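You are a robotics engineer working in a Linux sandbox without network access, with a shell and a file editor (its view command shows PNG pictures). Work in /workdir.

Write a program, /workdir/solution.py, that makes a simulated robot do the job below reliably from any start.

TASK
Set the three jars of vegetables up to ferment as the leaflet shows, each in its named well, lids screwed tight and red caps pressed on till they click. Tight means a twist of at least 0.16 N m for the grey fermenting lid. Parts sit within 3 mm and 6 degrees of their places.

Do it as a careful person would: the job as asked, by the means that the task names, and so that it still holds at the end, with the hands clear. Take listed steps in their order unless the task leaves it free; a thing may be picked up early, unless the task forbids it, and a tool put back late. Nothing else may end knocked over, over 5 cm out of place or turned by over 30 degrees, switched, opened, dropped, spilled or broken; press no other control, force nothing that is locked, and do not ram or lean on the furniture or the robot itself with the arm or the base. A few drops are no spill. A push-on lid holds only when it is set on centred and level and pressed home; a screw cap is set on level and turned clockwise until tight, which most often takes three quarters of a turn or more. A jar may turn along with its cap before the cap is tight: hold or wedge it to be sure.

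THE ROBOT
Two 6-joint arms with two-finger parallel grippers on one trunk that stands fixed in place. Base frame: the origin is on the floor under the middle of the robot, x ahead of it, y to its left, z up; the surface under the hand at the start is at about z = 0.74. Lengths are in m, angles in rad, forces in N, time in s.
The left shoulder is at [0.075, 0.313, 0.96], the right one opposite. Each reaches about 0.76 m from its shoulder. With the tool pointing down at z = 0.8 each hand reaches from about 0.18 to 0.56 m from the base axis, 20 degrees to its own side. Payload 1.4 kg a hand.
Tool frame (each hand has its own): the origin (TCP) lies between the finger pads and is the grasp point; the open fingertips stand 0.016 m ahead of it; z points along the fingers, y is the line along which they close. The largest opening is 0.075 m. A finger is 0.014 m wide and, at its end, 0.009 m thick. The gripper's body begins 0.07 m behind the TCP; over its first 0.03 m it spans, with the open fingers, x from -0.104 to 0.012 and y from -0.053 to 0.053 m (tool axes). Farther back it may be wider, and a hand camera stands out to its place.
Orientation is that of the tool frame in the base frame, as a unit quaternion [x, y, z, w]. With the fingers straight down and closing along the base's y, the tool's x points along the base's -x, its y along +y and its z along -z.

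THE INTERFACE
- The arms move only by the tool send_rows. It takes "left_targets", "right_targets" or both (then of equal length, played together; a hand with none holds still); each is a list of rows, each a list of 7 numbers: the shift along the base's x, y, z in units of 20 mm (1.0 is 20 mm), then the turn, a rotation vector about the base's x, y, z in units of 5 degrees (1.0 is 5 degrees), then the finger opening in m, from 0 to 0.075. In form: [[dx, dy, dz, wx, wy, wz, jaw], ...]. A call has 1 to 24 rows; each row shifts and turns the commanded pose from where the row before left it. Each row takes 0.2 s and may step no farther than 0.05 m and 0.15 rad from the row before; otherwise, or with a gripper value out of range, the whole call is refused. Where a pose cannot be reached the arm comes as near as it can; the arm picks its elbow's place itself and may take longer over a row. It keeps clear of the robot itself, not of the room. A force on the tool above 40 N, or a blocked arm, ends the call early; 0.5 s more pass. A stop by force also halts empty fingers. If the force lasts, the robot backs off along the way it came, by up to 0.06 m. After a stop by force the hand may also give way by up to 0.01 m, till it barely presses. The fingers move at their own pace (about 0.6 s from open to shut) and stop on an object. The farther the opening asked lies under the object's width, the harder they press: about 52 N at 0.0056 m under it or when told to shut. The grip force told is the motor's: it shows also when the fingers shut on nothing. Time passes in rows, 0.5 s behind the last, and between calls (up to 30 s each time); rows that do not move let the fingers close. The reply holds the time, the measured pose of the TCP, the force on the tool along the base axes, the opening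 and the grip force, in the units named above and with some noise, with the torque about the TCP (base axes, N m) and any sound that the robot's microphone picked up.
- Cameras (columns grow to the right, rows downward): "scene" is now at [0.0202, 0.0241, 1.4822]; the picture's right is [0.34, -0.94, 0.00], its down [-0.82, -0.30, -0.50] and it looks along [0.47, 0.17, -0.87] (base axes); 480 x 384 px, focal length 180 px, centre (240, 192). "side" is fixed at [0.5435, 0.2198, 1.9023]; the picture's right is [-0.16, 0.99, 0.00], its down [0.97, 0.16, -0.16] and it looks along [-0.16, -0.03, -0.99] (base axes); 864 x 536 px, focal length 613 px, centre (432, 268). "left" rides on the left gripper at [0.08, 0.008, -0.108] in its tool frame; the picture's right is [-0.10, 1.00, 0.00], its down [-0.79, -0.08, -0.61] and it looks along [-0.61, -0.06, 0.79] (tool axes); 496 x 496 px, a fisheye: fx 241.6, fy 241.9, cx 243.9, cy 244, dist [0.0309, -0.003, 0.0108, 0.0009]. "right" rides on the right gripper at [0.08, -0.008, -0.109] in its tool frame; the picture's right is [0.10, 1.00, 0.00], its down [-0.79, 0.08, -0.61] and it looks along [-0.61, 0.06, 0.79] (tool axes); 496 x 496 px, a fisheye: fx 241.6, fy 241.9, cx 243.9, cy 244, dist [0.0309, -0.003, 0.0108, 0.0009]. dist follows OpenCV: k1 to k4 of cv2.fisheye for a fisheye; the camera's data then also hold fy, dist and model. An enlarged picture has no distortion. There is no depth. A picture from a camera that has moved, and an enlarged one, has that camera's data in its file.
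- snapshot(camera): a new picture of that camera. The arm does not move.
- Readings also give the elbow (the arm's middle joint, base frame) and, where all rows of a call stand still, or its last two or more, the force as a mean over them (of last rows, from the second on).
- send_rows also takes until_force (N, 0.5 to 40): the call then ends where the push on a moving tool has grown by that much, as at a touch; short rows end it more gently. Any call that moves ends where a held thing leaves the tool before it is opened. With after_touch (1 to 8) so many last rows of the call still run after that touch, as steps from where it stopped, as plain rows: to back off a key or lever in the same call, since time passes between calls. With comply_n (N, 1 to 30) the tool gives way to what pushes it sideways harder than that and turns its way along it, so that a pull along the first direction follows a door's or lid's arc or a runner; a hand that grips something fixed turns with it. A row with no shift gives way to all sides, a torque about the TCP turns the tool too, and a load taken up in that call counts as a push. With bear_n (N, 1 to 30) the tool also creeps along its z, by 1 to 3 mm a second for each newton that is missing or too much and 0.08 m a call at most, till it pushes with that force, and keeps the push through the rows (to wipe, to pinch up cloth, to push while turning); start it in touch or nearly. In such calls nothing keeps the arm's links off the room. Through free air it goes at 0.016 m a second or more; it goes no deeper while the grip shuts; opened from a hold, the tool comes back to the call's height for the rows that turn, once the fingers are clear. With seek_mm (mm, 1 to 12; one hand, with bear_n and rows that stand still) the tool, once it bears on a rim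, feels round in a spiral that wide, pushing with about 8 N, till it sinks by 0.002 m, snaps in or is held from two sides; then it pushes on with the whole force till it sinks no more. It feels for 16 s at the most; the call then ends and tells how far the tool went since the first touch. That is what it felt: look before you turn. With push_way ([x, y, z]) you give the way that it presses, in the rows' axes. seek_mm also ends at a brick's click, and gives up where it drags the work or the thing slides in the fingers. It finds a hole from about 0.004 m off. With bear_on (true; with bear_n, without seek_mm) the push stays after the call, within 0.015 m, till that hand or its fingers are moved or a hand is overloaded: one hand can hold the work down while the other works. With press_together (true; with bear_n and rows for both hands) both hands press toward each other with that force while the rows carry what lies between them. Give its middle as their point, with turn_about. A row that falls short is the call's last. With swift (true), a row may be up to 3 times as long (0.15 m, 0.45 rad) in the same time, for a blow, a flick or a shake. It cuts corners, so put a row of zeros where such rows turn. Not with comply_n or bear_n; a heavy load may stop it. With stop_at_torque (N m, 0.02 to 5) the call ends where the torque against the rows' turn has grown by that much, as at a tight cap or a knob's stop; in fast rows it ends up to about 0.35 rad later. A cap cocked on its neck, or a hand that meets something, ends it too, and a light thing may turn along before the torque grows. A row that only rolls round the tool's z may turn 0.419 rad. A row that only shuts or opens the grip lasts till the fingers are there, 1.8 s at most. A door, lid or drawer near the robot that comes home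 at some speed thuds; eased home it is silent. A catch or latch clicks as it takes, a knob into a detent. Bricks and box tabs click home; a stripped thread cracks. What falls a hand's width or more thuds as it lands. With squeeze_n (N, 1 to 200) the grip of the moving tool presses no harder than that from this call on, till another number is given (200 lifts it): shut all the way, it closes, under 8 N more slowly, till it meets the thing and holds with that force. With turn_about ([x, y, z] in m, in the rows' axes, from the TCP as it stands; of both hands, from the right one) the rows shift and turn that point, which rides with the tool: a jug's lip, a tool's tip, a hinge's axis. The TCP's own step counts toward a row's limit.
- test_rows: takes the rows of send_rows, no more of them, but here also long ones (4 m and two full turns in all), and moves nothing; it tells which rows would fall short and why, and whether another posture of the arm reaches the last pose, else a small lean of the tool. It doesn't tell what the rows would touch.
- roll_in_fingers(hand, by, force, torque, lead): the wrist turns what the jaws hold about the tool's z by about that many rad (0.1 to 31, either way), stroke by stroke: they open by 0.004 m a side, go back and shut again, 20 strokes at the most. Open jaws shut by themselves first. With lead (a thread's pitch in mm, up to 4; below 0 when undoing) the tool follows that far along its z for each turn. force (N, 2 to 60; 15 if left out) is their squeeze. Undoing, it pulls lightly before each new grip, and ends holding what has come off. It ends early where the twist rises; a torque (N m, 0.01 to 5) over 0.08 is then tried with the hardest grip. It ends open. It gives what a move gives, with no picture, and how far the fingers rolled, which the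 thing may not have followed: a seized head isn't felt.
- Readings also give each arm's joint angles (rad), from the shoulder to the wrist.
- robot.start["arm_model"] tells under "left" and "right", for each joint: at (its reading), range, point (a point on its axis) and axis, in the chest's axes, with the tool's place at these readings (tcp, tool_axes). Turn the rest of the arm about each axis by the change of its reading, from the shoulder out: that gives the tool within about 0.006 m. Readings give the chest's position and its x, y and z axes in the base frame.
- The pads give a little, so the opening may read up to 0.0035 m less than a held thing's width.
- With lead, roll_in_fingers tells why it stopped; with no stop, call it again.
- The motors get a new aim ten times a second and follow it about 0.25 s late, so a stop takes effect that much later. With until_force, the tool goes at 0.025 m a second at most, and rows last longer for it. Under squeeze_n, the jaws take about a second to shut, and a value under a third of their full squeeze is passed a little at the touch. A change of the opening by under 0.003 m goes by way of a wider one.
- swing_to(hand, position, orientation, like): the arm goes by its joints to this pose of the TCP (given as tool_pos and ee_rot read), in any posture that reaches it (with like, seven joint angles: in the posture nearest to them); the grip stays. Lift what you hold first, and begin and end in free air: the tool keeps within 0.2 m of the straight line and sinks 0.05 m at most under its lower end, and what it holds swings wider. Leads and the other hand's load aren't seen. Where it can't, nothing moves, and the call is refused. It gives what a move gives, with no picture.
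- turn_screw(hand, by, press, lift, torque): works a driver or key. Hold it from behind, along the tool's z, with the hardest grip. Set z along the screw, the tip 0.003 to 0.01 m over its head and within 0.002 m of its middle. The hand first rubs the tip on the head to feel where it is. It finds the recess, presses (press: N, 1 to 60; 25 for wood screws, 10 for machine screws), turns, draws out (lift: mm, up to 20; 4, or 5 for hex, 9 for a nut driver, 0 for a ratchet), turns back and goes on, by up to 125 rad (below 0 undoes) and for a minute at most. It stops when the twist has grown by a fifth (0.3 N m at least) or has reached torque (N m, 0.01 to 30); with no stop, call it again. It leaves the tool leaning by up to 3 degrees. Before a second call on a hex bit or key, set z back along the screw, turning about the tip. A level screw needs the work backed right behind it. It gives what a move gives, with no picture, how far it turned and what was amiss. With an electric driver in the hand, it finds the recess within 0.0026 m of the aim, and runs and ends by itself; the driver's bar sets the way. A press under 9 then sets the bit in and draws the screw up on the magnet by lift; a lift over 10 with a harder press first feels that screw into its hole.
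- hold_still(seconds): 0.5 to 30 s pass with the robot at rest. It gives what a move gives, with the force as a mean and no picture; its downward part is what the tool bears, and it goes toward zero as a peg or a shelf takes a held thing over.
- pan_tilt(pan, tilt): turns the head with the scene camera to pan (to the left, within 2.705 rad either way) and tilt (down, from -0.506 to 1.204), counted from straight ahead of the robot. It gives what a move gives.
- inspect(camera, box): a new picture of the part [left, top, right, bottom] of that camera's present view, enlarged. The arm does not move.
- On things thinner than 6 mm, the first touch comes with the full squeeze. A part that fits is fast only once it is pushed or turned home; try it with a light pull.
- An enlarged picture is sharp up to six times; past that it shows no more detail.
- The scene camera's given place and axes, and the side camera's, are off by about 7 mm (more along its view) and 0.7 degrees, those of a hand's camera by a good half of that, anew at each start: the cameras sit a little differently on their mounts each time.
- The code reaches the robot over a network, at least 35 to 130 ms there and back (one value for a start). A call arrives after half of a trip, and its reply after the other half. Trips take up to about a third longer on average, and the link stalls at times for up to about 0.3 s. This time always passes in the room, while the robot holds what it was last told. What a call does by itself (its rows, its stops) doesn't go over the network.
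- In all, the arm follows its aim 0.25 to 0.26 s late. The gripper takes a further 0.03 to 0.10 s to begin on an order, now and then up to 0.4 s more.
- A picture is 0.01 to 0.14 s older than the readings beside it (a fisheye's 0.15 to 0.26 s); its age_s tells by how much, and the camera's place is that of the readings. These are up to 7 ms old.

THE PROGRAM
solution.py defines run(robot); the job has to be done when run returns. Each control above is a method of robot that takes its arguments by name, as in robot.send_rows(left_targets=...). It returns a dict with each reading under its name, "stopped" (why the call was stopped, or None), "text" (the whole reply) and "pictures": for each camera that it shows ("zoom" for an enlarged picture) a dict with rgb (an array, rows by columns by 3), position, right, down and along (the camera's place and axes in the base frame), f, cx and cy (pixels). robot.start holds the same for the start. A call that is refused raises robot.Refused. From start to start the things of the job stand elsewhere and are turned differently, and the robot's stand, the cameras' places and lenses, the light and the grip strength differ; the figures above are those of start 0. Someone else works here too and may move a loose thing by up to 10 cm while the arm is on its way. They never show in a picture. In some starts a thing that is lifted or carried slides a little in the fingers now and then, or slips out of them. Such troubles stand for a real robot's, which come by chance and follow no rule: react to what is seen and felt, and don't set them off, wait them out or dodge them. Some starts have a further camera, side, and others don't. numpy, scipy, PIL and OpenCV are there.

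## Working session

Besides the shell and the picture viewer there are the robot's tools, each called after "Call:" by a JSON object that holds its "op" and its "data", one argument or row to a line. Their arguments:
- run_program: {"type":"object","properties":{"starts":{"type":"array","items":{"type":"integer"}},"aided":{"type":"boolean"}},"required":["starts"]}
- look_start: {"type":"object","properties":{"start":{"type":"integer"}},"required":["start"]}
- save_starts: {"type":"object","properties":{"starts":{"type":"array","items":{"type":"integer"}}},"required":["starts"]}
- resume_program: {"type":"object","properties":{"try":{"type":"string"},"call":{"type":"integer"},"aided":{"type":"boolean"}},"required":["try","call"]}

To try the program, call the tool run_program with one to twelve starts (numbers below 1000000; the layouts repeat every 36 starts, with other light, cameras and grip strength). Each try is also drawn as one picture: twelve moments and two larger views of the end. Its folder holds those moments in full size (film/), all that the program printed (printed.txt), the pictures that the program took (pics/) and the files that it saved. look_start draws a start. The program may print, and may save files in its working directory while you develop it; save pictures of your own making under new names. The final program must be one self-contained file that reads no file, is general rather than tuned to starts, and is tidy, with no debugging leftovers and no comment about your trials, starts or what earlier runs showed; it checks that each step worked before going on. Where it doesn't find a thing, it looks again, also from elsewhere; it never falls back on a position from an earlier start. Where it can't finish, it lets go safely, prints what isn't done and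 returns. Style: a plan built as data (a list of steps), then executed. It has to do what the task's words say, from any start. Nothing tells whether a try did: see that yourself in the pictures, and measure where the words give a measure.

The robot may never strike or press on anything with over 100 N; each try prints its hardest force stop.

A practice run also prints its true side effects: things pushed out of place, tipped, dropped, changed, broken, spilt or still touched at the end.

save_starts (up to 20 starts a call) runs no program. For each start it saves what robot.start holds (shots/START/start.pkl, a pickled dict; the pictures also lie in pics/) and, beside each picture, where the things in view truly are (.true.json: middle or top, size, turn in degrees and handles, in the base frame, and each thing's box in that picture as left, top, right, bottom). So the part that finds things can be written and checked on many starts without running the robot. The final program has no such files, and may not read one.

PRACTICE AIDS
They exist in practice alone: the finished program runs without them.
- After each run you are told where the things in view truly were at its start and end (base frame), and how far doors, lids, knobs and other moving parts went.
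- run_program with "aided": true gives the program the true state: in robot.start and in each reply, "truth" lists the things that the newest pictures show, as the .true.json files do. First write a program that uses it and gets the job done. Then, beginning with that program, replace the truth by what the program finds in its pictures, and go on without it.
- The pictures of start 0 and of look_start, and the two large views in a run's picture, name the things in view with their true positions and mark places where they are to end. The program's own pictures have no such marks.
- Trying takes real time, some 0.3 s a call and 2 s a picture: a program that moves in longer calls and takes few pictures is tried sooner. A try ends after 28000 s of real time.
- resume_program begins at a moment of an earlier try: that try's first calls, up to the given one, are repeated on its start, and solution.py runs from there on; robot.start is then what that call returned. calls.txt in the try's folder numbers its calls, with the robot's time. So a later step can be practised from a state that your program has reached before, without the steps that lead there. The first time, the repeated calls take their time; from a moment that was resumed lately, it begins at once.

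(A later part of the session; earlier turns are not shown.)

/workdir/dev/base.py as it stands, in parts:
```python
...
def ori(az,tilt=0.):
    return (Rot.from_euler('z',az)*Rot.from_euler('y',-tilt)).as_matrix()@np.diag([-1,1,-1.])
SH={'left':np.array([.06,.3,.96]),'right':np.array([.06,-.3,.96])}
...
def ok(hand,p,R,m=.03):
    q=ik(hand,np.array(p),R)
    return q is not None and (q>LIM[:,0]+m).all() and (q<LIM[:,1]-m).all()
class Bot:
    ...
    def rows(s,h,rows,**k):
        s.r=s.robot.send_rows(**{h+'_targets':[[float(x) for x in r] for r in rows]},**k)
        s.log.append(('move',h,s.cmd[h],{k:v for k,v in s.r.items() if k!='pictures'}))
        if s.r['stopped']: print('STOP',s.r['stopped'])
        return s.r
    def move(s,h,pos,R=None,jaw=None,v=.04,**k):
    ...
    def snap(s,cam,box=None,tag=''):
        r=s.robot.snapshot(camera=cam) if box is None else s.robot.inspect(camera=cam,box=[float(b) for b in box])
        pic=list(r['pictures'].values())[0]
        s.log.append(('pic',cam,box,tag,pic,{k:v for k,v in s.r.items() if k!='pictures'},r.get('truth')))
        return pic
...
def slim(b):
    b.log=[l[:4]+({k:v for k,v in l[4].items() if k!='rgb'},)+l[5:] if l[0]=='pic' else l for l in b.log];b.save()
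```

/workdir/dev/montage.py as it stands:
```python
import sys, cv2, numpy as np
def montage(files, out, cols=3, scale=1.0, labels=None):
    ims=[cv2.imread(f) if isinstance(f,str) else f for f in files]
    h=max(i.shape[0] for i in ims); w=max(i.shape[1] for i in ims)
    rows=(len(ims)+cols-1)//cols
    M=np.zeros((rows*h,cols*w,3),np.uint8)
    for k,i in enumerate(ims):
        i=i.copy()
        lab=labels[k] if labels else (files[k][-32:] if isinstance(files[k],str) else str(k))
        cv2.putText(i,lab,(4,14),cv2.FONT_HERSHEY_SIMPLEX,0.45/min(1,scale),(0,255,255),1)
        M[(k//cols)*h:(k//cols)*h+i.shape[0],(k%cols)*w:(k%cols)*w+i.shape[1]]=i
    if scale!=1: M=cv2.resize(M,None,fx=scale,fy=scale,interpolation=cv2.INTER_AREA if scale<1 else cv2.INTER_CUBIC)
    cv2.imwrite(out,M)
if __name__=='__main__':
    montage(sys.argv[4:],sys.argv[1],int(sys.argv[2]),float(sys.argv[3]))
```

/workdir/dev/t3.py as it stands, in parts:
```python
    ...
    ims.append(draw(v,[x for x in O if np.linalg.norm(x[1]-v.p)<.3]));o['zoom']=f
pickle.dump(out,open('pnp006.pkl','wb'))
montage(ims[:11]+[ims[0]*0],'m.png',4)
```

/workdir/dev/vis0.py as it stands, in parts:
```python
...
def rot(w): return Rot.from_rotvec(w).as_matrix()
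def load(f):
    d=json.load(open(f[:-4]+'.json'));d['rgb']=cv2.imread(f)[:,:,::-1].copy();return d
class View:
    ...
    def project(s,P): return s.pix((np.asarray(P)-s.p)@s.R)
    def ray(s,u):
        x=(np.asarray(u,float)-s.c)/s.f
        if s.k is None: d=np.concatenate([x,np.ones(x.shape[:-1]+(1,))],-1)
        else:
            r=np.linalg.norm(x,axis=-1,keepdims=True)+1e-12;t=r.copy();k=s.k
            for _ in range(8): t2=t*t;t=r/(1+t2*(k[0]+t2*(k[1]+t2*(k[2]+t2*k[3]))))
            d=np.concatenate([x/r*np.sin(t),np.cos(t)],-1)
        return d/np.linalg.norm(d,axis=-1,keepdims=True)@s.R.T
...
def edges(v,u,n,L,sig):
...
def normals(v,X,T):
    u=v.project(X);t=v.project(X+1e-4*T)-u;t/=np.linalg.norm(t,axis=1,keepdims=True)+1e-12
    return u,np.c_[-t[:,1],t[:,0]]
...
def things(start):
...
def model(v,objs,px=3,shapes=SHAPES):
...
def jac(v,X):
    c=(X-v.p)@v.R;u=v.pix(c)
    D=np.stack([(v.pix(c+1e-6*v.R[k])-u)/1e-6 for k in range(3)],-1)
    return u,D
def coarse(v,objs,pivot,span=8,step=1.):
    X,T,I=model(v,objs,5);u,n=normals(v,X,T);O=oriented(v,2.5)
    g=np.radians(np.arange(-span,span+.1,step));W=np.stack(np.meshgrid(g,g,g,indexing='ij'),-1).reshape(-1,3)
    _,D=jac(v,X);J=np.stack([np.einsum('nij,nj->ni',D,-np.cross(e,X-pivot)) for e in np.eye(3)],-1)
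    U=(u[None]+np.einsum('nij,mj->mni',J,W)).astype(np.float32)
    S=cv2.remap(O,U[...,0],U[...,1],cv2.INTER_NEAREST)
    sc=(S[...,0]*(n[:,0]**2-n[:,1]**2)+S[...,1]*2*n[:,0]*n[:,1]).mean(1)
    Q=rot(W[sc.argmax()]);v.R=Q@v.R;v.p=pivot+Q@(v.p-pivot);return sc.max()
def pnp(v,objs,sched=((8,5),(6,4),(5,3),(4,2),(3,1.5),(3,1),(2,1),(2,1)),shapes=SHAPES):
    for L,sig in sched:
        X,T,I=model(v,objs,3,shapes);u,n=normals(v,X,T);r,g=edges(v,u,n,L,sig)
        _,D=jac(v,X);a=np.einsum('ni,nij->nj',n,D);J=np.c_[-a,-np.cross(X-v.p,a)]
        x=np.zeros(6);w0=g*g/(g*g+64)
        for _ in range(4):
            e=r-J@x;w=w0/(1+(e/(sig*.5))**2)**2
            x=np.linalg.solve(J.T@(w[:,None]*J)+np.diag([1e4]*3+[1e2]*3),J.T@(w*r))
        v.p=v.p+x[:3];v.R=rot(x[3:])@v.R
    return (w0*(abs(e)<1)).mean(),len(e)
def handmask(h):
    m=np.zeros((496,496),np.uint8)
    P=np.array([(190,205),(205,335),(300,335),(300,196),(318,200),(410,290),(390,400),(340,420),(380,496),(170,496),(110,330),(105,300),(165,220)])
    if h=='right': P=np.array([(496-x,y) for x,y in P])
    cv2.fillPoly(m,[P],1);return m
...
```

```bash
cd /workdir; cat runs/009_start16/out.txt | sed 's/ w 0.*//; s/err mm//'
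```

```text
tilt 0 free 3.6 p [ 0.3807 -0.2999  0.8022]  [0.7 0.1 2.2] deg [0.11 0.23 0.23] F [-0.6, 0.3, 0.8] T [0.0, 0.04, 0.03]
STOP stopped in row 12 (right hand): the force on the tool changed by as much as was asked; the commanded pose now lies on the row's line, as far along as the tool got
touch 6.7 p [ 0.3784 -0.2984  0.7554]  [-1.6  1.6 25.4] deg [0.23 0.57 0.34] F [-1.6, -0.2, -0.3] T [0.0, 0.01, -0.05]
clock: 6.7
rest 7.7 p [ 0.379  -0.2994  0.7552]  [-1.   0.6 25.2] deg [0.23 0.46 0.23] F [0.9, -0.5, 3.1] T [-0.04, -0.04, 0.02]
press 9.2 p [ 0.379  -0.2995  0.7547]  [ 0.  -0.1  2.5] deg [-0.    0.   -0.11] F [1.2, 0.9, 6.5] T [-0.03, -0.08, 0.03]
     dq [-0.02 -0.36 -0.15  0.48  0.01  0.04]
press 10.6 p [ 0.3788 -0.2995  0.7542]  [-0.2 -0.1  5. ] deg [-0.    0.   -0.11] F [0.9, 0.1, 10.5] T [-0.03, -0.03, 0.04]
     dq [-0.02 -0.7  -0.12  0.96  0.01  0.04]
press 12.0 p [ 0.3784 -0.3001  0.7535]  [-0.6 -0.7  7.3] deg [ 0.11  0.23 -0.11] F [1.0, 1.3, 17.8] T [-0.07, -0.11, 0.02]
     dq [-0.13 -1.05 -0.3   1.55 -0.05  0.04]
press 13.4 p [ 0.3777 -0.2997  0.753 ]  [-1.3 -0.3  9.8] deg [-0.    0.34  0.  ] F [2.3, 1.5, 23.8] T [-0.03, -0.13, -0.01]
     dq [-0.02 -1.4  -0.25  2.02  0.01  0.04]
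press 14.8 p [ 0.376  -0.2992  0.7518]  [-3.   0.2 11.6] deg [-0.   0.8  0. ] F [2.9, 0.3, 26.2] T [-0.03, -0.18, 0.06]
     dq [ 0.1  -1.59 -0.42  2.83  0.01  0.04]
up 17.1 p [ 0.3789 -0.3003  0.8392]  [-0.1 -0.9 -1. ] deg [ 0.   -0.23 -0.12] F [0.9, -0.5, -2.2] T [0.01, -0.02, 0.01]
tilt 10 free 20.3 p [ 0.38   -0.2998  0.8016]  [0.  0.2 1.6] deg [0.22 0.13 0.13] F [0.6, 1.2, 1.1] T [0.01, 0.02, 0.01]
STOP stopped in row 12 (right hand): the force on the tool changed by as much as was asked; the commanded pose now lies on the row's line, as far along as the tool got
touch 23.3 p [ 0.3803 -0.299   0.7576]  [ 0.3  1.  27.6] deg [0.21 0.36 0.25] F [-2.4, 0.9, -0.2] T [0.02, 0.01, -0.02]
clock: 23.3
rest 24.3 p [ 0.3801 -0.2987  0.7573]  [ 0.1  1.3 27.3] deg [0.2  0.13 0.36] F [1.8, 0.5, 3.7] T [0.01, 0.06, 0.02]
press 25.9 p [ 0.3798 -0.2987  0.7567]  [-0.3  0.   2.4] deg [-0.    0.11  0.  ] F [0.3, -0.3, 8.6] T [0.03, 0.15, 0.04]
     dq [-0.02 -0.34 -0.18  0.68  0.02  0.07]
press 27.3 p [ 0.3795 -0.299   0.756 ]  [-0.6 -0.3  4.7] deg [-0.1   0.11 -0.12] F [0.6, -0.6, 16.4] T [0.05, 0.15, 0.02]
     dq [-0.02 -0.74 -0.28  1.24  0.02  0.07]
press 28.6 p [ 0.3791 -0.2987  0.7554]  [-1.   0.   7.1] deg [-0.11  0.23 -0.01] F [-1.9, -1.1, 23.1] T [0.0, 0.18, 0.05]
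     dq [ 0.04 -1.2  -0.38  1.85  0.13  0.07]
press 30.1 p [ 0.3775 -0.2991  0.754 ]  [-2.6 -0.4  8.7] deg [-0.11  0.69 -0.12] F [-1.5, 0.3, 30.3] T [0.04, 0.22, -0.01]
     dq [-0.02 -1.5  -0.23  2.46  0.13  0.07]
up 32.4 p [ 0.3804 -0.2991  0.8435]  [ 0.3 -0.4 -1.8] deg [-0.1  -0.34 -0.12] F [0.3, 0.4, -1.0] T [-0.01, -0.02, 0.03]
tilt 22 free 35.5 p [ 0.3809 -0.3008  0.8035]  [ 0.9 -0.8  3.5] deg [ 0.13  0.21 -0.09] F [-0.4, -0.4, 1.0] T [0.0, 0.08, 0.0]
STOP stopped in row 11 (right hand): the force on the tool changed by as much as was asked; the commanded pose now lies on the row's line, as far along as the tool got
touch 38.4 p [ 0.3785 -0.3006  0.7601]  [-1.5 -0.6 30.1] deg [0.22 0.68 0.04] F [-1.7, 1.0, 0.4] T [-0.01, -0.01, -0.04]
clock: 38.4
rest 39.4 p [ 0.3794 -0.2999  0.7603]  [-0.6  0.1 30.3] deg [0.09 0.44 0.13] F [0.2, 0.2, 0.3] T [0.02, 0.06, 0.02]
press 40.9 p [ 0.3794 -0.2994  0.7592]  [0.  0.5 1.9] deg [-0.    0.11  0.  ] F [-2.5, 0.3, 15.1] T [0.06, 0.14, 0.04]
     dq [ 0.16 -0.4  -0.13  0.45  0.05  0.02]
press 42.3 p [ 0.3789 -0.3001  0.7581]  [-0.5 -0.2  3.8] deg [-0.11  0.13 -0.02] F [-6.9, -0.1, 28.0] T [0.02, 0.16, 0.05]
     dq [ 0.04 -0.79 -0.23  1.07  0.05  0.02]
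up 44.6 p [ 0.3807 -0.2998  0.8522]  [ 1.3  0.1 -2.1] deg [ 0.   -0.58 -0.  ] F [1.0, -0.2, -1.7] T [-0.02, -0.01, 0.03]
tilt 45 free 48.0 p [ 0.5187 -0.3189  0.8014]  [-1.3  1.1  1.4] deg [ 0.09  0.59 -0.08] F [0.0, -0.6, 0.9] T [0.0, 0.03, 0.05]
STOP stopped in row 10 (right hand): the force on the tool changed by as much as was asked; the commanded pose now lies on the row's line, as far along as the tool got
touch 50.6 p [ 0.5176 -0.3206  0.7629]  [-2.4 -0.6 32.9] deg [ 0.14  0.95 -0.19] F [-3.6, 1.6, 7.9] T [-0.03, 0.09, -0.02]
clock: 50.6
rest 51.6 p [ 0.5177 -0.319   0.7632]  [-2.3  1.  33.2] deg [ 0.09  0.95 -0.08] F [-4.9, 0.0, 7.3] T [0.06, 0.16, 0.04]
press 53.1 p [ 0.5174 -0.3196  0.7624]  [-0.3 -0.6  2.2] deg [-0.06  0.   -0.15] F [-9.6, -0.1, 12.2] T [0.04, 0.09, 0.03]
     dq [-0.05 -0.41  0.06  0.41  0.07 -0.02]
press 54.5 p [ 0.5171 -0.3189  0.7613]  [-0.6  0.1  4.1] deg [-0.1   0.11 -0.04] F [-12.1, 0.6, 21.3] T [0.02, 0.19, 0.04]
     dq [ 0.06 -0.86  0.06  0.75  0.07 -0.02]
press 55.9 p [ 0.517  -0.3187  0.7602]  [-0.7  0.3  6. ] deg [-0.1   0.11 -0.04] F [-18.3, 0.1, 29.2] T [0.06, 0.3, 0.03]
     dq [ 0.06 -1.25  0.06  1.26  0.07 -0.02]
up 58.4 p [ 0.5183 -0.3202  0.851 ]  [ 0.6 -1.2 -3.2] deg [-0.15 -0.87 -0.3 ] F [0.7, 0.5, -1.8] T [0.01, -0.04, 0.0]
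tilt 66 free 63.7 p [ 0.7199 -0.3232  0.8029]  [-0.1 -3.2  2.9] deg [ 0.17  0.75 -0.62] F [-0.8, 0.5, 1.2] T [0.01, 0.06, -0.02]
STOP stopped in row 6 (right hand): the force on the tool changed by as much as was asked; the commanded pose now lies on the row's line, as far along as the tool got
touch 65.5 p [ 0.7191 -0.3211  0.7838]  [-0.9 -1.1 53.8] deg [ 0.31  1.16 -0.4 ] F [-0.7, 0.8, 5.2] T [-0.02, 1.01, -0.04]
clock: 65.5
rest 66.5 p [ 0.719  -0.3206  0.7833]  [-1.  -0.6 53.3] deg [ 0.21  1.06 -0.46] F [-1.4, -0.7, 6.8] T [0.05, 1.24, 0.01]
press 68.0 p [ 0.7189 -0.3205  0.7825]  [-0.1  0.1  2.2] deg [-0.06  0.1   0.1 ] F [-3.0, 0.3, 9.7] T [0.02, 1.66, 0.02]
     dq [ 0.01 -0.31  0.05  0.35 -0.05 -0.07]
press 69.4 p [ 0.7187 -0.3203  0.7815]  [-0.3  0.3  4.2] deg [-0.06  0.1   0.1 ] F [-7.1, -0.2, 13.9] T [0.0, 2.19, -0.01]
     dq [ 0.01 -0.64  0.17  0.68 -0.05 -0.19]
press 70.8 p [ 0.7189 -0.3208  0.7794]  [-0.1 -0.2  5.1] deg [-0.21  0.51  0.13] F [-11.5, 0.3, 18.7] T [0.05, 3.24, 0.0]
     dq [ 0.01 -0.8  -0.28  1.69  0.06 -0.19]
press 72.2 p [ 0.7189 -0.3206  0.7782]  [-0.1  0.   6.9] deg [-0.21  0.61  0.13] F [-11.2, 0.1, 23.1] T [0.01, 3.77, -0.05]
     dq [ 0.01 -1.14 -0.26  2.12  0.18 -0.24]
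press 73.6 p [ 0.7192 -0.3208  0.776 ]  [ 0.2 -0.2  7.7] deg [-0.39  1.19  0.01] F [-13.2, 1.1, 28.3] T [0.1, 4.76, -0.07]
     dq [ 0.01 -1.19 -0.92  3.24  0.18 -0.36]
up 75.9 p [ 0.7228 -0.3212  0.8671]  [ 3.8 -0.6 -1.2] deg [-0.38 -1.23 -0.09] F [0.9, -0.7, -1.2] T [0.01, -0.01, -0.01]
```

```bash
cd /workdir/dev
cat > t6.py <<'EOF'
from vis0 import *
from montage import montage
ims=[]
for st in(0,4):
  d=f'../runs/007_start{st}';log=[l for l in pickle.load(open(d+'/log.pkl','rb')) if l[0]=='pic'];fs=sorted(glob.glob(d+'/pics/*.png'))[4:]
  for l,f in zip(log,fs):
    if l[3]=='jawz':
        v=View(load(f));im=(255*(v.rgb[:,:,::-1]/255.)**.6).astype(np.uint8);p=np.array(l[5]['left_tool_pos']);R=Rot.from_quat(l[5]['left_ee_rot']).as_matrix();w=l[5]['left_grip_width'];print(w,(v.p-p)@R)
        for s in(-1,1):
            for P in([0,s*w/2,.016],[0,s*w/2,0],[0,s*w/2,-.02],[0,s*w/2,-.04],[-.02,s*w/2,-.004],[-.04,s*w/2,-.02]):
                x,y=v.project(p+R@P);cv2.circle(im,(int(x),int(y)),2,(0,0,255) if P[0]==0 else (0,255,0),-1)
        ims.append(im)
montage([ims[k] for k in(4,1,2,3,9,6,7,8)],'m.png',4)
EOF
python3 t6.py
```

```text
0.0602 [ 0.0796  0.0077 -0.1087]
0.04 [ 0.0795  0.0076 -0.1086]
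0.0198 [ 0.0797  0.0076 -0.1085]
0.0003 [ 0.0797  0.0076 -0.1086]
0.0751 [ 0.0796  0.0075 -0.1086]
0.06 [ 0.0803  0.0074 -0.1099]
0.0402 [ 0.0802  0.0072 -0.1094]
0.02 [ 0.0803  0.007  -0.1094]
0.0002 [ 0.0801  0.0073 -0.1096]
0.075 [ 0.08    0.0073 -0.1097]
```

View /workdir/dev/m.png

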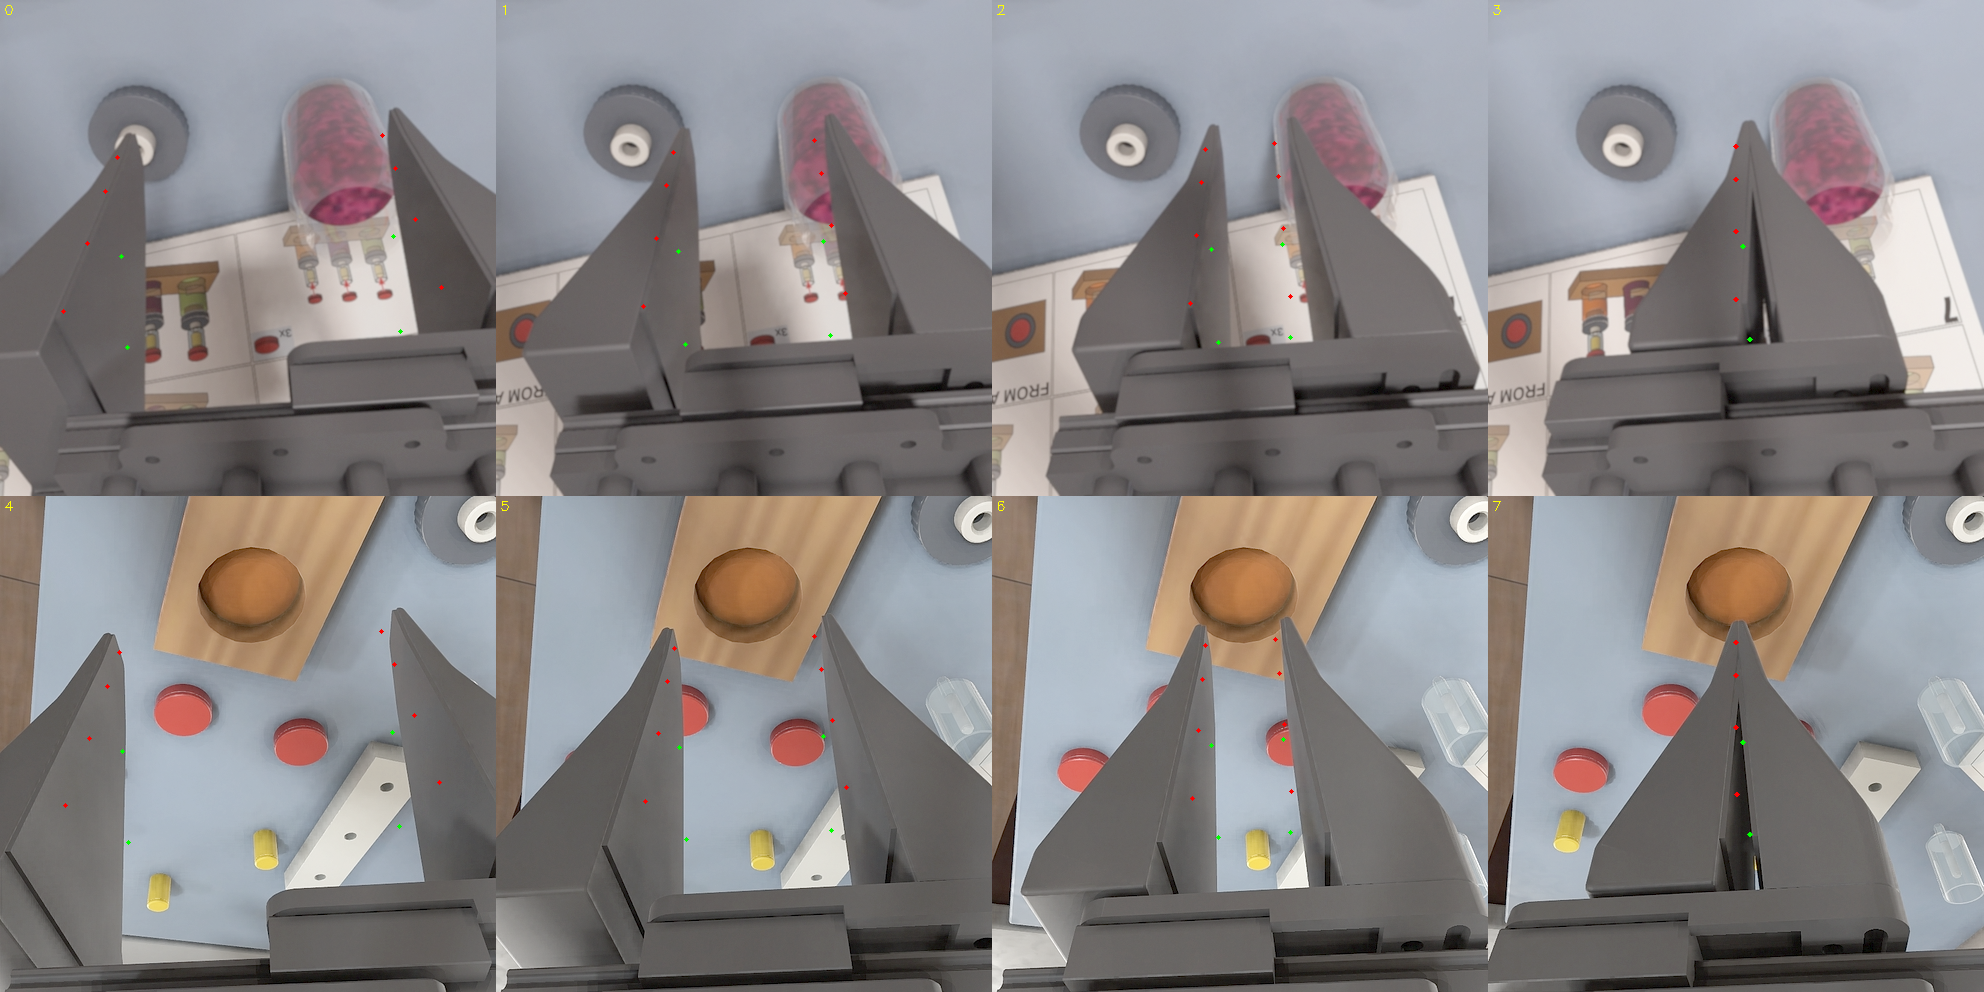

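```bash
cd /workdir/dev; export OMP_NUM_THREADS=1 OPENBLAS_NUM_THREADS=1; cat > t7.py <<'EOF'
from vis0 import *
import copy
from montage import montage
cv2.setNumThreads(1)
S={
 'cap':[('b',[[20.3,0],[20.3,11],[19.3,12]],1,(),())],
 'float':[('b',[[10.4,0],[10.4,29],[9.5,30]],1,(),())],
 'weight':[('b',[[20.5,0.5],[20.5,8.5],[19,10]],1,(),()),('k',[[7,10],[7,28],[5.3,30]],1,(),(0,))],
 'lid':[('b',[[29.7,0],[29.3,15.5]],1,(1,),()),('g',[[10.8,15.5],[10.8,26.7],[9.8,27.5]],1,(),()),('h',[[5.8,27.5]],0,(0,),())],
 'jar':[('c',[[25.3,3],[25.3,72]],1,(),()),('r',[[25,105]],0,(0,),()),('ri',[[22.6,105]],0,(0,),()),('b',[[28,2],[28,85]],0,(),(0,1))],
 'well':[('r',[[30.6,28]],0,(0,),())],
 'airlock':[('c',[[16.8,18],[16.8,68]],0,(1,),()),('ri',[[15,68]],0,(0,),()),('t',[[3.6,20],[3.6,51],[2.7,52]],1,(),()),('s',[[4,0],[4,18]],0,(),(0,1))],
}
out=pickle.load(open('pnp006.pkl','rb'));O=things(0);G=[]
for i,o in enumerate(out):
    v=View(load(o['f']));v.mask=handmask(o['h']);z=View(load(o['zoom']));v.R,v.p=o['R'],o['p']
    if i==4:
        v.R,v.p=o['R0'],o['p0'];v.p=v.p+[-.005,-.004,.012];coarse(v,O,v.p,5,.7);print(pnp(v,O))
    uu=np.mgrid[:496,:496][::-1].transpose(1,2,0);z.R,z.p=v.R,v.p;m=v.project(z.ray(uu)+v.p).astype(np.float32);z.mask=cv2.remap(v.mask,m[...,0],m[...,1],cv2.INTER_NEAREST)
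    G.append([v,z])
for o in [o for o in pickle.load(open('pnp0.pkl','rb')) if o['tag']=='rand'][::2]:
    v=View(load(o['f']));v.mask=handmask(o['h']);v.R,v.p=o['R'],o['p'];G.append([v])
keys=[(k,pi,vi,a) for k in S for pi,p in enumerate(S[k]) for vi in range(len(p[1])) for a in(0,1)];ki={k:i for i,k in enumerate(keys)}
n0=6*len(G);n1=n0+2*len(O);n2=n1+len(keys);N=n2+2;x0=np.zeros(N)
pr=np.r_[np.tile([.02]*3+[.1]*3,len(G)),[.0004]*(n1-n0),[.0007]*len(keys),1,1]
for it,(L,sig) in enumerate([(6,4),(5,3),(4,2.5),(4,2),(3,1.5),(3,1.5),(3,1.2),(3,1.2)]):
    H=np.diag(1/pr**2);g=-x0/pr**2;E=[]
    for gi,grp in enumerate(G):
        for v in grp:
            X,T,I=model(v,O,3,S)
            if not len(X): continue
            u,n=normals(v,X,T);r,gr=edges(v,u,n,L,sig);_,D=jac(v,X);a=np.einsum('ni,nij->nj',n,D);J=np.zeros((len(X),N))
            J[:,6*gi:6*gi+6]=np.c_[-a,-np.cross(X-v.p,a)]
            if v.k is not None: J[:,n2:]=n
            for m,(oi,pi,kk) in enumerate(I):
                k,c=O[int(oi)];J[m,n0+2*int(oi):n0+2*int(oi)+2]=a[m,:2];rad=(X[m]-c)[:2];rad/=np.linalg.norm(rad)
                for vi,wt in((int(kk),1-kk%1),(int(kk)+1,kk%1)):
                    if wt>0: J[m,n1+ki[k,int(pi),vi,0]]+=wt*a[m,:2]@rad;J[m,n1+ki[k,int(pi),vi,1]]+=wt*a[m,2]
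            w=gr*gr/(gr*gr+25)/(1+(r/(sig*.6))**2)**2*(.3 if v.k is None else .05);H+=J.T@(w[:,None]*J);g+=J.T@(w*r);E.append(np.median(abs(r)))
    dx=np.linalg.solve(H,g)*(1.5 if it<6 else 1);x0+=dx
    for gi,grp in enumerate(G):
        for v in grp:
            v.p=v.p+dx[6*gi:6*gi+3];v.R=rot(dx[6*gi+3:6*gi+6])@v.R
            if v.k is not None: v.c=v.c+dx[n2:]
    O=[(k,c+[*dx[n0+2*i:n0+2*i+2],0]) for i,(k,c) in enumerate(O)]
    for (k,pi,vi,a),d in zip(keys,dx[n1:]): S[k][pi][1][vi][a]+=d*1e3
    print(it,np.mean(E))
for k in S: print(k,[(p[0],np.round(p[1],2).tolist()) for p in S[k]])
print('fisheye centre shift',x0[n2:]);print([(k,np.round(c,4)) for k,c in O if k=='well'])
pickle.dump((S,O,[(g[0].R,g[0].p) for g in G]),open('ba.pkl','wb'))
v=G[5][1];im=v.rgb[:,:,::-1].copy();c=[c for k,c in O if k=='well'][0];a=np.linspace(0,6.28,80)
for P in (c+np.c_[.0285*np.cos(a),.0285*np.sin(a),0*a+.010],c+np.c_[.0305*np.cos(a),.0305*np.sin(a),0*a+.010],c+np.c_[0*a-.046,a*.015-.045,0*a+.028],c+np.c_[0*a+.046,a*.015-.045,0*a+.028],c+np.c_[0*a-.046,a*.015-.045,0*a],c+np.c_[a*.015-.045,0*a+.05,0*a+.028]):
    for x,y in v.project(P): cv2.circle(im,(int(x+.5),int(y+.5)),0,(255,255,0),-1)
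cv2.imwrite('m.png',cv2.resize(im,None,fx=2,fy=2))
EOF
time python3 t7.py
```

```text
(np.float32(0.59542763), 603)
0 0.7040348644562376
1 0.4616622049943544
2 0.3726041283613692
3 0.34140788775888115
4 0.3286132127460506
5 0.322930589163055
6 0.3197172732713322
7 0.3200620990763936
cap [('b', [[20.39, 0.3], [20.43, 11.4], [19.31, 12.03]])]
float [('b', [[10.5, 0.08], [10.41, 28.98], [9.23, 29.86]])]
weight [('b', [[20.47, 0.35], [20.68, 8.64], [19.42, 11.43]]), ('k', [[6.76, 10.0], [6.87, 27.64], [4.89, 29.27]])]
lid [('b', [[29.72, 0.23], [29.71, 15.18]]), ('g', [[10.94, 15.63], [11.07, 26.67], [10.1, 27.78]]), ('h', [[6.27, 27.81]])]
jar [('c', [[25.13, 2.74], [25.72, 71.95]]), ('r', [[25.14, 104.88]]), ('ri', [[22.45, 104.79]]), ('b', [[28.53, 2.0], [28.74, 85.0]])]
well [('r', [[30.22, 27.63]])]
airlock [('c', [[16.9, 18.75], [16.95, 68.08]]), ('ri', [[14.96, 68.07]]), ('t', [[3.98, 19.25], [3.9, 50.52], [2.59, 51.76]]), ('s', [[3.91, 0.0], [4.07, 18.0]])]
fisheye centre shift [-0.0557  0.0689]
[('well', array([0.3378, 0.332 , 0.74  ])), ('well', array([0.3381, 0.232 , 0.74  ])), ('well', array([0.338, 0.132, 0.74 ]))]
real	0m18.861s
user	0m17.172s
sys	0m1.633s
```

View /workdir/dev/m.png

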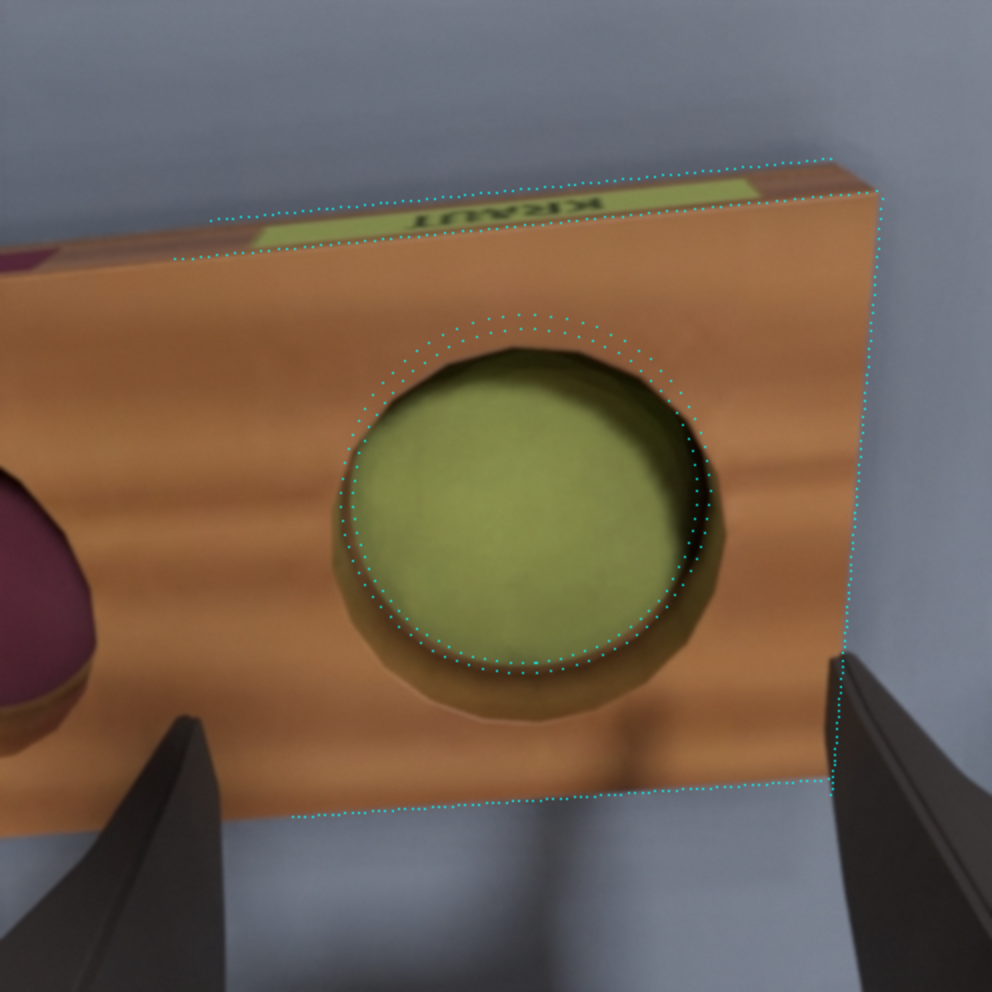

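```bash
cd /workdir
cat > solution.py <<'EOF'
import sys; sys.path.insert(0,'/workdir/dev')
from base import *
def run(robot):
    b=Bot(robot)
    for h in SH: b.snap(h,[144,154,344,354],tag='fingers')
    b.move('left',[.10,.62,1.02],ori(1.45,.25));b.move('right',[.10,-.62,1.02],ori(-1.45,.25))
    b.r=robot.pan_tilt(pan=.25,tilt=.9);b.r=robot.hold_still(seconds=.5);pic=b.snap('scene',tag='wide')
    c=np.array([t['centre'] for t in robot.start['truth'] if 'stand' in t['name']][0])
    for x in(0.02,.26):
        for y in (-.40,-.05,.30):
            u=project(pic,[[c[0]+x+i*.14,c[1]+y+j*.19,z] for i in(-1,1) for j in(-1,1) for z in(.74,.82)]);m=(u.min(0)+u.max(0))/2;w=(np.ptp(u,axis=0)/[1.25,1]).max()/2*np.array([1.25,1])
            b.snap('scene',[*(m-w).clip(0),*np.minimum(m+w,[480,384])],tag='tile')
    for h,ps in(('left',[(c[0]+.04,c[1]),(.5,.5)]),('right',[(.45,-.2),(.52,-.08)])):
        for x,y in ps:
            a=np.arctan2(y-SH[h][1],x-.06);R=ori(a,.4);p=[x,y,.93]
            if not ok(h,p,R): continue
            b.move(h,[*b.cmd[h][0][:2],1.0]);b.move(h,p,R);b.rows(h,[[0]*6+[.075]]*2);b.snap(h,tag='fish');b.snap(h,[144,154,344,354],tag='fingers')
    slim(b)
EOF
```

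```text
(no output)
```

Call:
{"op": "run_program", "data": {
  "starts": [1,5,8,9,12,15],
  "aided": true
}}

```text
start 1: the program ran to its end; ended at 29 s after 33 calls; force stops 0; side effects: none; picture: runs/010_start1/film.png
truly, at the start (base frame, m): fermenting jar stand middle [0.37, 0.265, 0.754], turned -90.0 degrees; kraut jar middle [0.449, 0.627, 0.792], turned 95.0 degrees; stoneware weight middle [0.424, 0.702, 0.755], turned -159.0 degrees; clear airlock middle [0.657, -0.016, 0.774], turned -82.0 degrees; yellow airlock float middle [0.49, 0.318, 0.755], turned 17.0 degrees; beet jar middle [0.383, 0.525, 0.792], turned 171.0 degrees; stoneware weight middle [0.291, 0.534, 0.755], turned 131.0 degrees; clear airlock middle [0.4, -0.2, 0.774], turned 3.0 degrees; yellow airlock float middle [0.468, -0.134, 0.755], turned -5.0 degrees; carrot jar middle [0.539, 0.713, 0.792], turned 138.0 degrees; stoneware weight middle [0.348, 0.642, 0.755], turned -25.0 degrees; clear airlock middle [0.342, -0.116, 0.774], turned 47.0 degrees; yellow airlock float middle [0.566, -0.199, 0.755], turned 170.0 degrees; grey fermenting lid middle [0.492, 0.444, 0.754], turned 9.0 degrees; red airlock cap middle [0.469, 0.251, 0.746], turned -18.0 degrees; grey fermenting lid middle [0.601, 0.603, 0.754], turned -46.0 degrees
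truly, at the end (base frame, m): fermenting jar stand middle [0.37, 0.265, 0.754], turned -90.0 degrees; kraut jar middle [0.449, 0.627, 0.792], turned 95.0 degrees; stoneware weight middle [0.424, 0.702, 0.755], turned -159.0 degrees; clear airlock middle [0.657, -0.016, 0.774], turned -82.0 degrees; yellow airlock float middle [0.49, 0.318, 0.755], turned 17.0 degrees; beet jar middle [0.383, 0.525, 0.792], turned 171.0 degrees; stoneware weight middle [0.291, 0.534, 0.755], turned 131.0 degrees; clear airlock middle [0.4, -0.2, 0.774], turned 3.0 degrees; yellow airlock float middle [0.468, -0.134, 0.755], turned -5.0 degrees; carrot jar middle [0.539, 0.713, 0.792], turned 138.0 degrees; stoneware weight middle [0.348, 0.642, 0.755], turned -25.0 degrees; clear airlock middle [0.342, -0.116, 0.774], turned 47.0 degrees; yellow airlock float middle [0.566, -0.199, 0.755], turned 170.0 degrees; grey fermenting lid middle [0.492, 0.444, 0.754], turned 9.0 degrees; red airlock cap middle [0.469, 0.251, 0.746], turned -18.0 degrees; grey fermenting lid middle [0.601, 0.603, 0.754], turned -46.0 degrees

start 5: the program ran to its end; ended at 29 s after 33 calls; force stops 0; side effects: none; picture: runs/010_start5/film.png
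truly, at the start (base frame, m): fermenting jar stand middle [0.359, 0.192, 0.754], turned -89.0 degrees; kraut jar middle [0.3, 0.587, 0.792], turned 154.0 degrees; stoneware weight middle [0.293, 0.463, 0.755], turned 65.0 degrees; clear airlock middle [0.395, -0.081, 0.757], turned -98.0 degrees; yellow airlock float middle [0.388, -0.121, 0.755], turned 95.0 degrees; beet jar middle [0.53, 0.641, 0.792], turned 72.0 degrees; stoneware weight middle [0.371, 0.685, 0.755], turned -158.0 degrees; clear airlock middle [0.407, -0.272, 0.774], turned 39.0 degrees; yellow airlock float middle [0.248, -0.121, 0.755], turned 175.0 degrees; carrot jar middle [0.412, 0.533, 0.792], turned 104.0 degrees; stoneware weight middle [0.292, 0.388, 0.755], turned -153.0 degrees; clear airlock middle [0.311, -0.171, 0.774], turned -158.0 degrees; yellow airlock float middle [0.517, -0.267, 0.755], turned 55.0 degrees; grey fermenting lid middle [0.413, 0.41, 0.754], turned -54.0 degrees; red airlock cap middle [0.262, 0.056, 0.746], turned -11.0 degrees; grey fermenting lid middle [0.479, 0.192, 0.754], turned 34.0 degrees
truly, at the end (base frame, m): fermenting jar stand middle [0.359, 0.192, 0.754], turned -89.0 degrees; kraut jar middle [0.3, 0.587, 0.792], turned 154.0 degrees; stoneware weight middle [0.293, 0.463, 0.755], turned 65.0 degrees; clear airlock middle [0.395, -0.081, 0.757], turned -98.0 degrees; yellow airlock float middle [0.388, -0.121, 0.755], turned 95.0 degrees; beet jar middle [0.53, 0.641, 0.792], turned 72.0 degrees; stoneware weight middle [0.371, 0.685, 0.755], turned -158.0 degrees; clear airlock middle [0.407, -0.272, 0.774], turned 39.0 degrees; yellow airlock float middle [0.248, -0.121, 0.755], turned 175.0 degrees; carrot jar middle [0.412,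 0.533, 0.792], turned 104.0 degrees; stoneware weight middle [0.292, 0.388, 0.755], turned -153.0 degrees; clear airlock middle [0.311, -0.171, 0.774], turned -158.0 degrees; yellow airlock float middle [0.517, -0.267, 0.755], turned 55.0 degrees; grey fermenting lid middle [0.413, 0.41, 0.754], turned -54.0 degrees; red airlock cap middle [0.262, 0.056, 0.746], turned -11.0 degrees; grey fermenting lid middle [0.479, 0.192, 0.754], turned 34.0 degrees

start 8: the program ran to its end; ended at 29 s after 33 calls; force stops 0; side effects: none; picture: runs/010_start8/film.png
truly, at the start (base frame, m): fermenting jar stand middle [0.313, 0.157, 0.754], turned 88.0 degrees; kraut jar middle [0.389, 0.633, 0.792], turned -68.0 degrees; stoneware weight middle [0.284, 0.37, 0.755], turned 26.0 degrees; clear airlock middle [0.641, -0.174, 0.774], turned 20.0 degrees; yellow airlock float middle [0.341, -0.04, 0.755], turned -59.0 degrees; beet jar middle [0.563, 0.501, 0.792], turned -60.0 degrees; stoneware weight middle [0.495, 0.332, 0.755], turned 83.0 degrees; clear airlock middle [0.483, 0.138, 0.774], turned 165.0 degrees; yellow airlock float middle [0.384, -0.258, 0.755], turned -166.0 degrees; carrot jar middle [0.362, 0.426, 0.792], turned -90.0 degrees; stoneware weight middle [0.472, 0.495, 0.755], turned 44.0 degrees; clear airlock middle [0.566, -0.293, 0.774], turned -158.0 degrees; yellow airlock float middle [0.31, -0.366, 0.755], turned -9.0 degrees; grey fermenting lid middle [0.447, 0.233, 0.754], turned -142.0 degrees; red airlock cap middle [0.481, 0.015, 0.746], turned 79.0 degrees; grey fermenting lid middle [0.342, -0.147, 0.754], turned 67.0 degrees
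truly, at the end (base frame, m): fermenting jar stand middle [0.313, 0.157, 0.754], turned 88.0 degrees; kraut jar middle [0.389, 0.633, 0.792], turned -68.0 degrees; stoneware weight middle [0.284, 0.37, 0.755], turned 26.0 degrees; clear airlock middle [0.641, -0.174, 0.774], turned 20.0 degrees; yellow airlock float middle [0.341, -0.04, 0.755], turned -59.0 degrees; beet jar middle [0.563, 0.501, 0.792], turned -60.0 degrees; stoneware weight middle [0.495, 0.332, 0.755], turned 83.0 degrees; clear airlock middle [0.483, 0.138, 0.774], turned 165.0 degrees; yellow airlock float middle [0.384, -0.258, 0.755], turned -166.0 degrees; carrot jar middle [0.362, 0.426, 0.792], turned -90.0 degrees; stoneware weight middle [0.472, 0.495, 0.755], turned 44.0 degrees; clear airlock middle [0.566, -0.293, 0.774], turned -158.0 degrees; yellow airlock float middle [0.31, -0.366, 0.755], turned -9.0 degrees; grey fermenting lid middle [0.447, 0.233, 0.754], turned -142.0 degrees; red airlock cap middle [0.481, 0.015, 0.746], turned 79.0 degrees; grey fermenting lid middle [0.342, -0.147, 0.754], turned 67.0 degrees

start 9: the program ran to its end; ended at 30 s after 33 calls; force stops 0; side effects: none; picture: runs/010_start9/film.png
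truly, at the start (base frame, m): fermenting jar stand middle [0.482, 0.117, 0.754], turned -89.0 degrees; kraut jar middle [0.748, 0.387, 0.792], turned 84.0 degrees; stoneware weight middle [0.388, 0.282, 0.755], turned 90.0 degrees; clear airlock middle [0.607, 0.147, 0.774], turned -28.0 degrees; yellow airlock float middle [0.576, 0.096, 0.755], turned 84.0 degrees; beet jar middle [0.536, 0.366, 0.792], turned -84.0 degrees; stoneware weight middle [0.579, 0.275, 0.755], turned -59.0 degrees; clear airlock middle [0.797, -0.182, 0.774], turned -80.0 degrees; yellow airlock float middle [0.527, -0.22, 0.755], turned 117.0 degrees; carrot jar middle [0.632, 0.375, 0.792], turned 86.0 degrees; stoneware weight middle [0.419, 0.592, 0.755], turned -129.0 degrees; clear airlock middle [0.578, -0.399, 0.774], turned 151.0 degrees; yellow airlock float middle [0.392, -0.327, 0.755], turned 135.0 degrees; grey fermenting lid middle [0.518, 0.586, 0.754], turned 103.0 degrees; red airlock cap middle [0.733, -0.185, 0.746], turned 105.0 degrees; grey fermenting lid middle [0.476, -0.14, 0.754], turned -14.0 degrees
truly, at the end (base frame, m): fermenting jar stand middle [0.482, 0.117, 0.754], turned -89.0 degrees; kraut jar middle [0.748, 0.387, 0.792], turned 84.0 degrees; stoneware weight middle [0.388, 0.282, 0.755], turned 90.0 degrees; clear airlock middle [0.607, 0.147, 0.774], turned -28.0 degrees; yellow airlock float middle [0.576, 0.096, 0.755], turned 84.0 degrees; beet jar middle [0.536, 0.366, 0.792], turned -84.0 degrees; stoneware weight middle [0.579, 0.275, 0.755], turned -59.0 degrees; clear airlock middle [0.797, -0.182, 0.774], turned -80.0 degrees; yellow airlock float middle [0.527, -0.22, 0.755], turned 117.0 degrees; carrot jar middle [0.632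, 0.375, 0.792], turned 86.0 degrees; stoneware weight middle [0.419, 0.592, 0.755], turned -129.0 degrees; clear airlock middle [0.578, -0.399, 0.774], turned 151.0 degrees; yellow airlock float middle [0.392, -0.327, 0.755], turned 135.0 degrees; grey fermenting lid middle [0.518, 0.586, 0.754], turned 103.0 degrees; red airlock cap middle [0.733, -0.185, 0.746], turned 105.0 degrees; grey fermenting lid middle [0.476, -0.14, 0.754], turned -14.0 degrees

start 12: the program ran to its end; ended at 28 s after 33 calls; force stops 0; side effects: none; picture: runs/010_start12/film.png
truly, at the start (base frame, m): fermenting jar stand middle [0.397, 0.183, 0.754], turned -69.0 degrees; kraut jar middle [0.678, 0.562, 0.792], turned 103.0 degrees; stoneware weight middle [0.433, 0.447, 0.755], turned -96.0 degrees; clear airlock middle [0.569, -0.011, 0.774], turned 93.0 degrees; yellow airlock float middle [0.347, -0.284, 0.755], turned -101.0 degrees; beet jar middle [0.505, 0.44, 0.792], turned -99.0 degrees; stoneware weight middle [0.487, 0.622, 0.755], turned -82.0 degrees; clear airlock middle [0.378, -0.128, 0.774], turned -175.0 degrees; yellow airlock float middle [0.558, 0.098, 0.755], turned -65.0 degrees; carrot jar middle [0.593, 0.394, 0.792], turned 1.0 degrees; stoneware weight middle [0.417, 0.382, 0.755], turned -176.0 degrees; clear airlock middle [0.44, -0.113, 0.774], turned 75.0 degrees; yellow airlock float middle [0.426, -0.236, 0.755], turned 113.0 degrees; grey fermenting lid middle [0.415, 0.541, 0.754], turned -113.0 degrees; red airlock cap middle [0.579, 0.197, 0.746], turned -160.0 degrees; grey fermenting lid middle [0.783, 0.373, 0.754], turned 28.0 degrees
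truly, at the end (base frame, m): fermenting jar stand middle [0.397, 0.183, 0.754], turned -69.0 degrees; kraut jar middle [0.678, 0.562, 0.792], turned 103.0 degrees; stoneware weight middle [0.433, 0.447, 0.755], turned -96.0 degrees; clear airlock middle [0.569, -0.011, 0.774], turned 93.0 degrees; yellow airlock float middle [0.347, -0.284, 0.755], turned -101.0 degrees; beet jar middle [0.505, 0.44, 0.792], turned -99.0 degrees; stoneware weight middle [0.487, 0.622, 0.755], turned -82.0 degrees; clear airlock middle [0.378, -0.128, 0.774], turned -175.0 degrees; yellow airlock float middle [0.558, 0.098, 0.755], turned -65.0 degrees; carrot jar middle [0.593, 0.394, 0.792], turned 1.0 degrees; stoneware weight middle [0.417, 0.382, 0.755], turned -176.0 degrees; clear airlock middle [0.44, -0.113, 0.774], turned 75.0 degrees; yellow airlock float middle [0.426, -0.236, 0.755], turned 113.0 degrees; grey fermenting lid middle [0.415, 0.541, 0.754], turned -113.0 degrees; red airlock cap middle [0.579, 0.197, 0.746], turned -160.0 degrees; grey fermenting lid middle [0.783, 0.373, 0.754], turned 28.0 degrees

start 15: the program ran to its end; ended at 27 s after 33 calls; force stops 0; side effects: none; picture: runs/010_start15/film.png
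truly, at the start (base frame, m): fermenting jar stand middle [0.424, 0.257, 0.754], turned -92.0 degrees; kraut jar middle [0.416, 0.545, 0.792], turned -159.0 degrees; stoneware weight middle [0.41, 0.467, 0.755], turned -93.0 degrees; clear airlock middle [0.697, -0.043, 0.774], turned -133.0 degrees; yellow airlock float middle [0.585, -0.177, 0.755], turned -121.0 degrees; beet jar middle [0.576, 0.465, 0.792], turned 150.0 degrees; stoneware weight middle [0.492, 0.527, 0.755], turned -2.0 degrees; clear airlock middle [0.713, -0.17, 0.774], turned -147.0 degrees; yellow airlock float middle [0.639, -0.129, 0.755], turned 24.0 degrees; carrot jar middle [0.763, 0.562, 0.792], turned -21.0 degrees; stoneware weight middle [0.452, 0.669, 0.755], turned -156.0 degrees; clear airlock middle [0.353, -0.008, 0.774], turned -138.0 degrees; yellow airlock float middle [0.398, 0.056, 0.755], turned -171.0 degrees; grey fermenting lid middle [0.557, 0.353, 0.754], turned -20.0 degrees; red airlock cap middle [0.33, 0.242, 0.746], turned 73.0 degrees; grey fermenting lid middle [0.53, 0.181, 0.754], turned -153.0 degrees
truly, at the end (base frame, m): fermenting jar stand middle [0.424, 0.257, 0.754], turned -92.0 degrees; kraut jar middle [0.416, 0.545, 0.792], turned -159.0 degrees; stoneware weight middle [0.41, 0.467, 0.755], turned -93.0 degrees; clear airlock middle [0.697, -0.043, 0.774], turned -133.0 degrees; yellow airlock float middle [0.585, -0.177, 0.755], turned -121.0 degrees; beet jar middle [0.576, 0.465, 0.792], turned 150.0 degrees; stoneware weight middle [0.492, 0.527, 0.755], turned -2.0 degrees; clear airlock middle [0.713, -0.17, 0.774], turned -147.0 degrees; yellow airlock float middle [0.639, -0.129, 0.755], turned 24.0 degrees; carrot jar middle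 [0.763, 0.562, 0.792], turned -21.0 degrees; stoneware weight middle [0.452, 0.669, 0.755], turned -156.0 degrees; clear airlock middle [0.353, -0.008, 0.774], turned -138.0 degrees; yellow airlock float middle [0.398, 0.056, 0.755], turned -171.0 degrees; grey fermenting lid middle [0.557, 0.353, 0.754], turned -20.0 degrees; red airlock cap middle [0.33, 0.242, 0.746], turned 73.0 degrees; grey fermenting lid middle [0.53, 0.181, 0.754], turned -153.0 degrees
```

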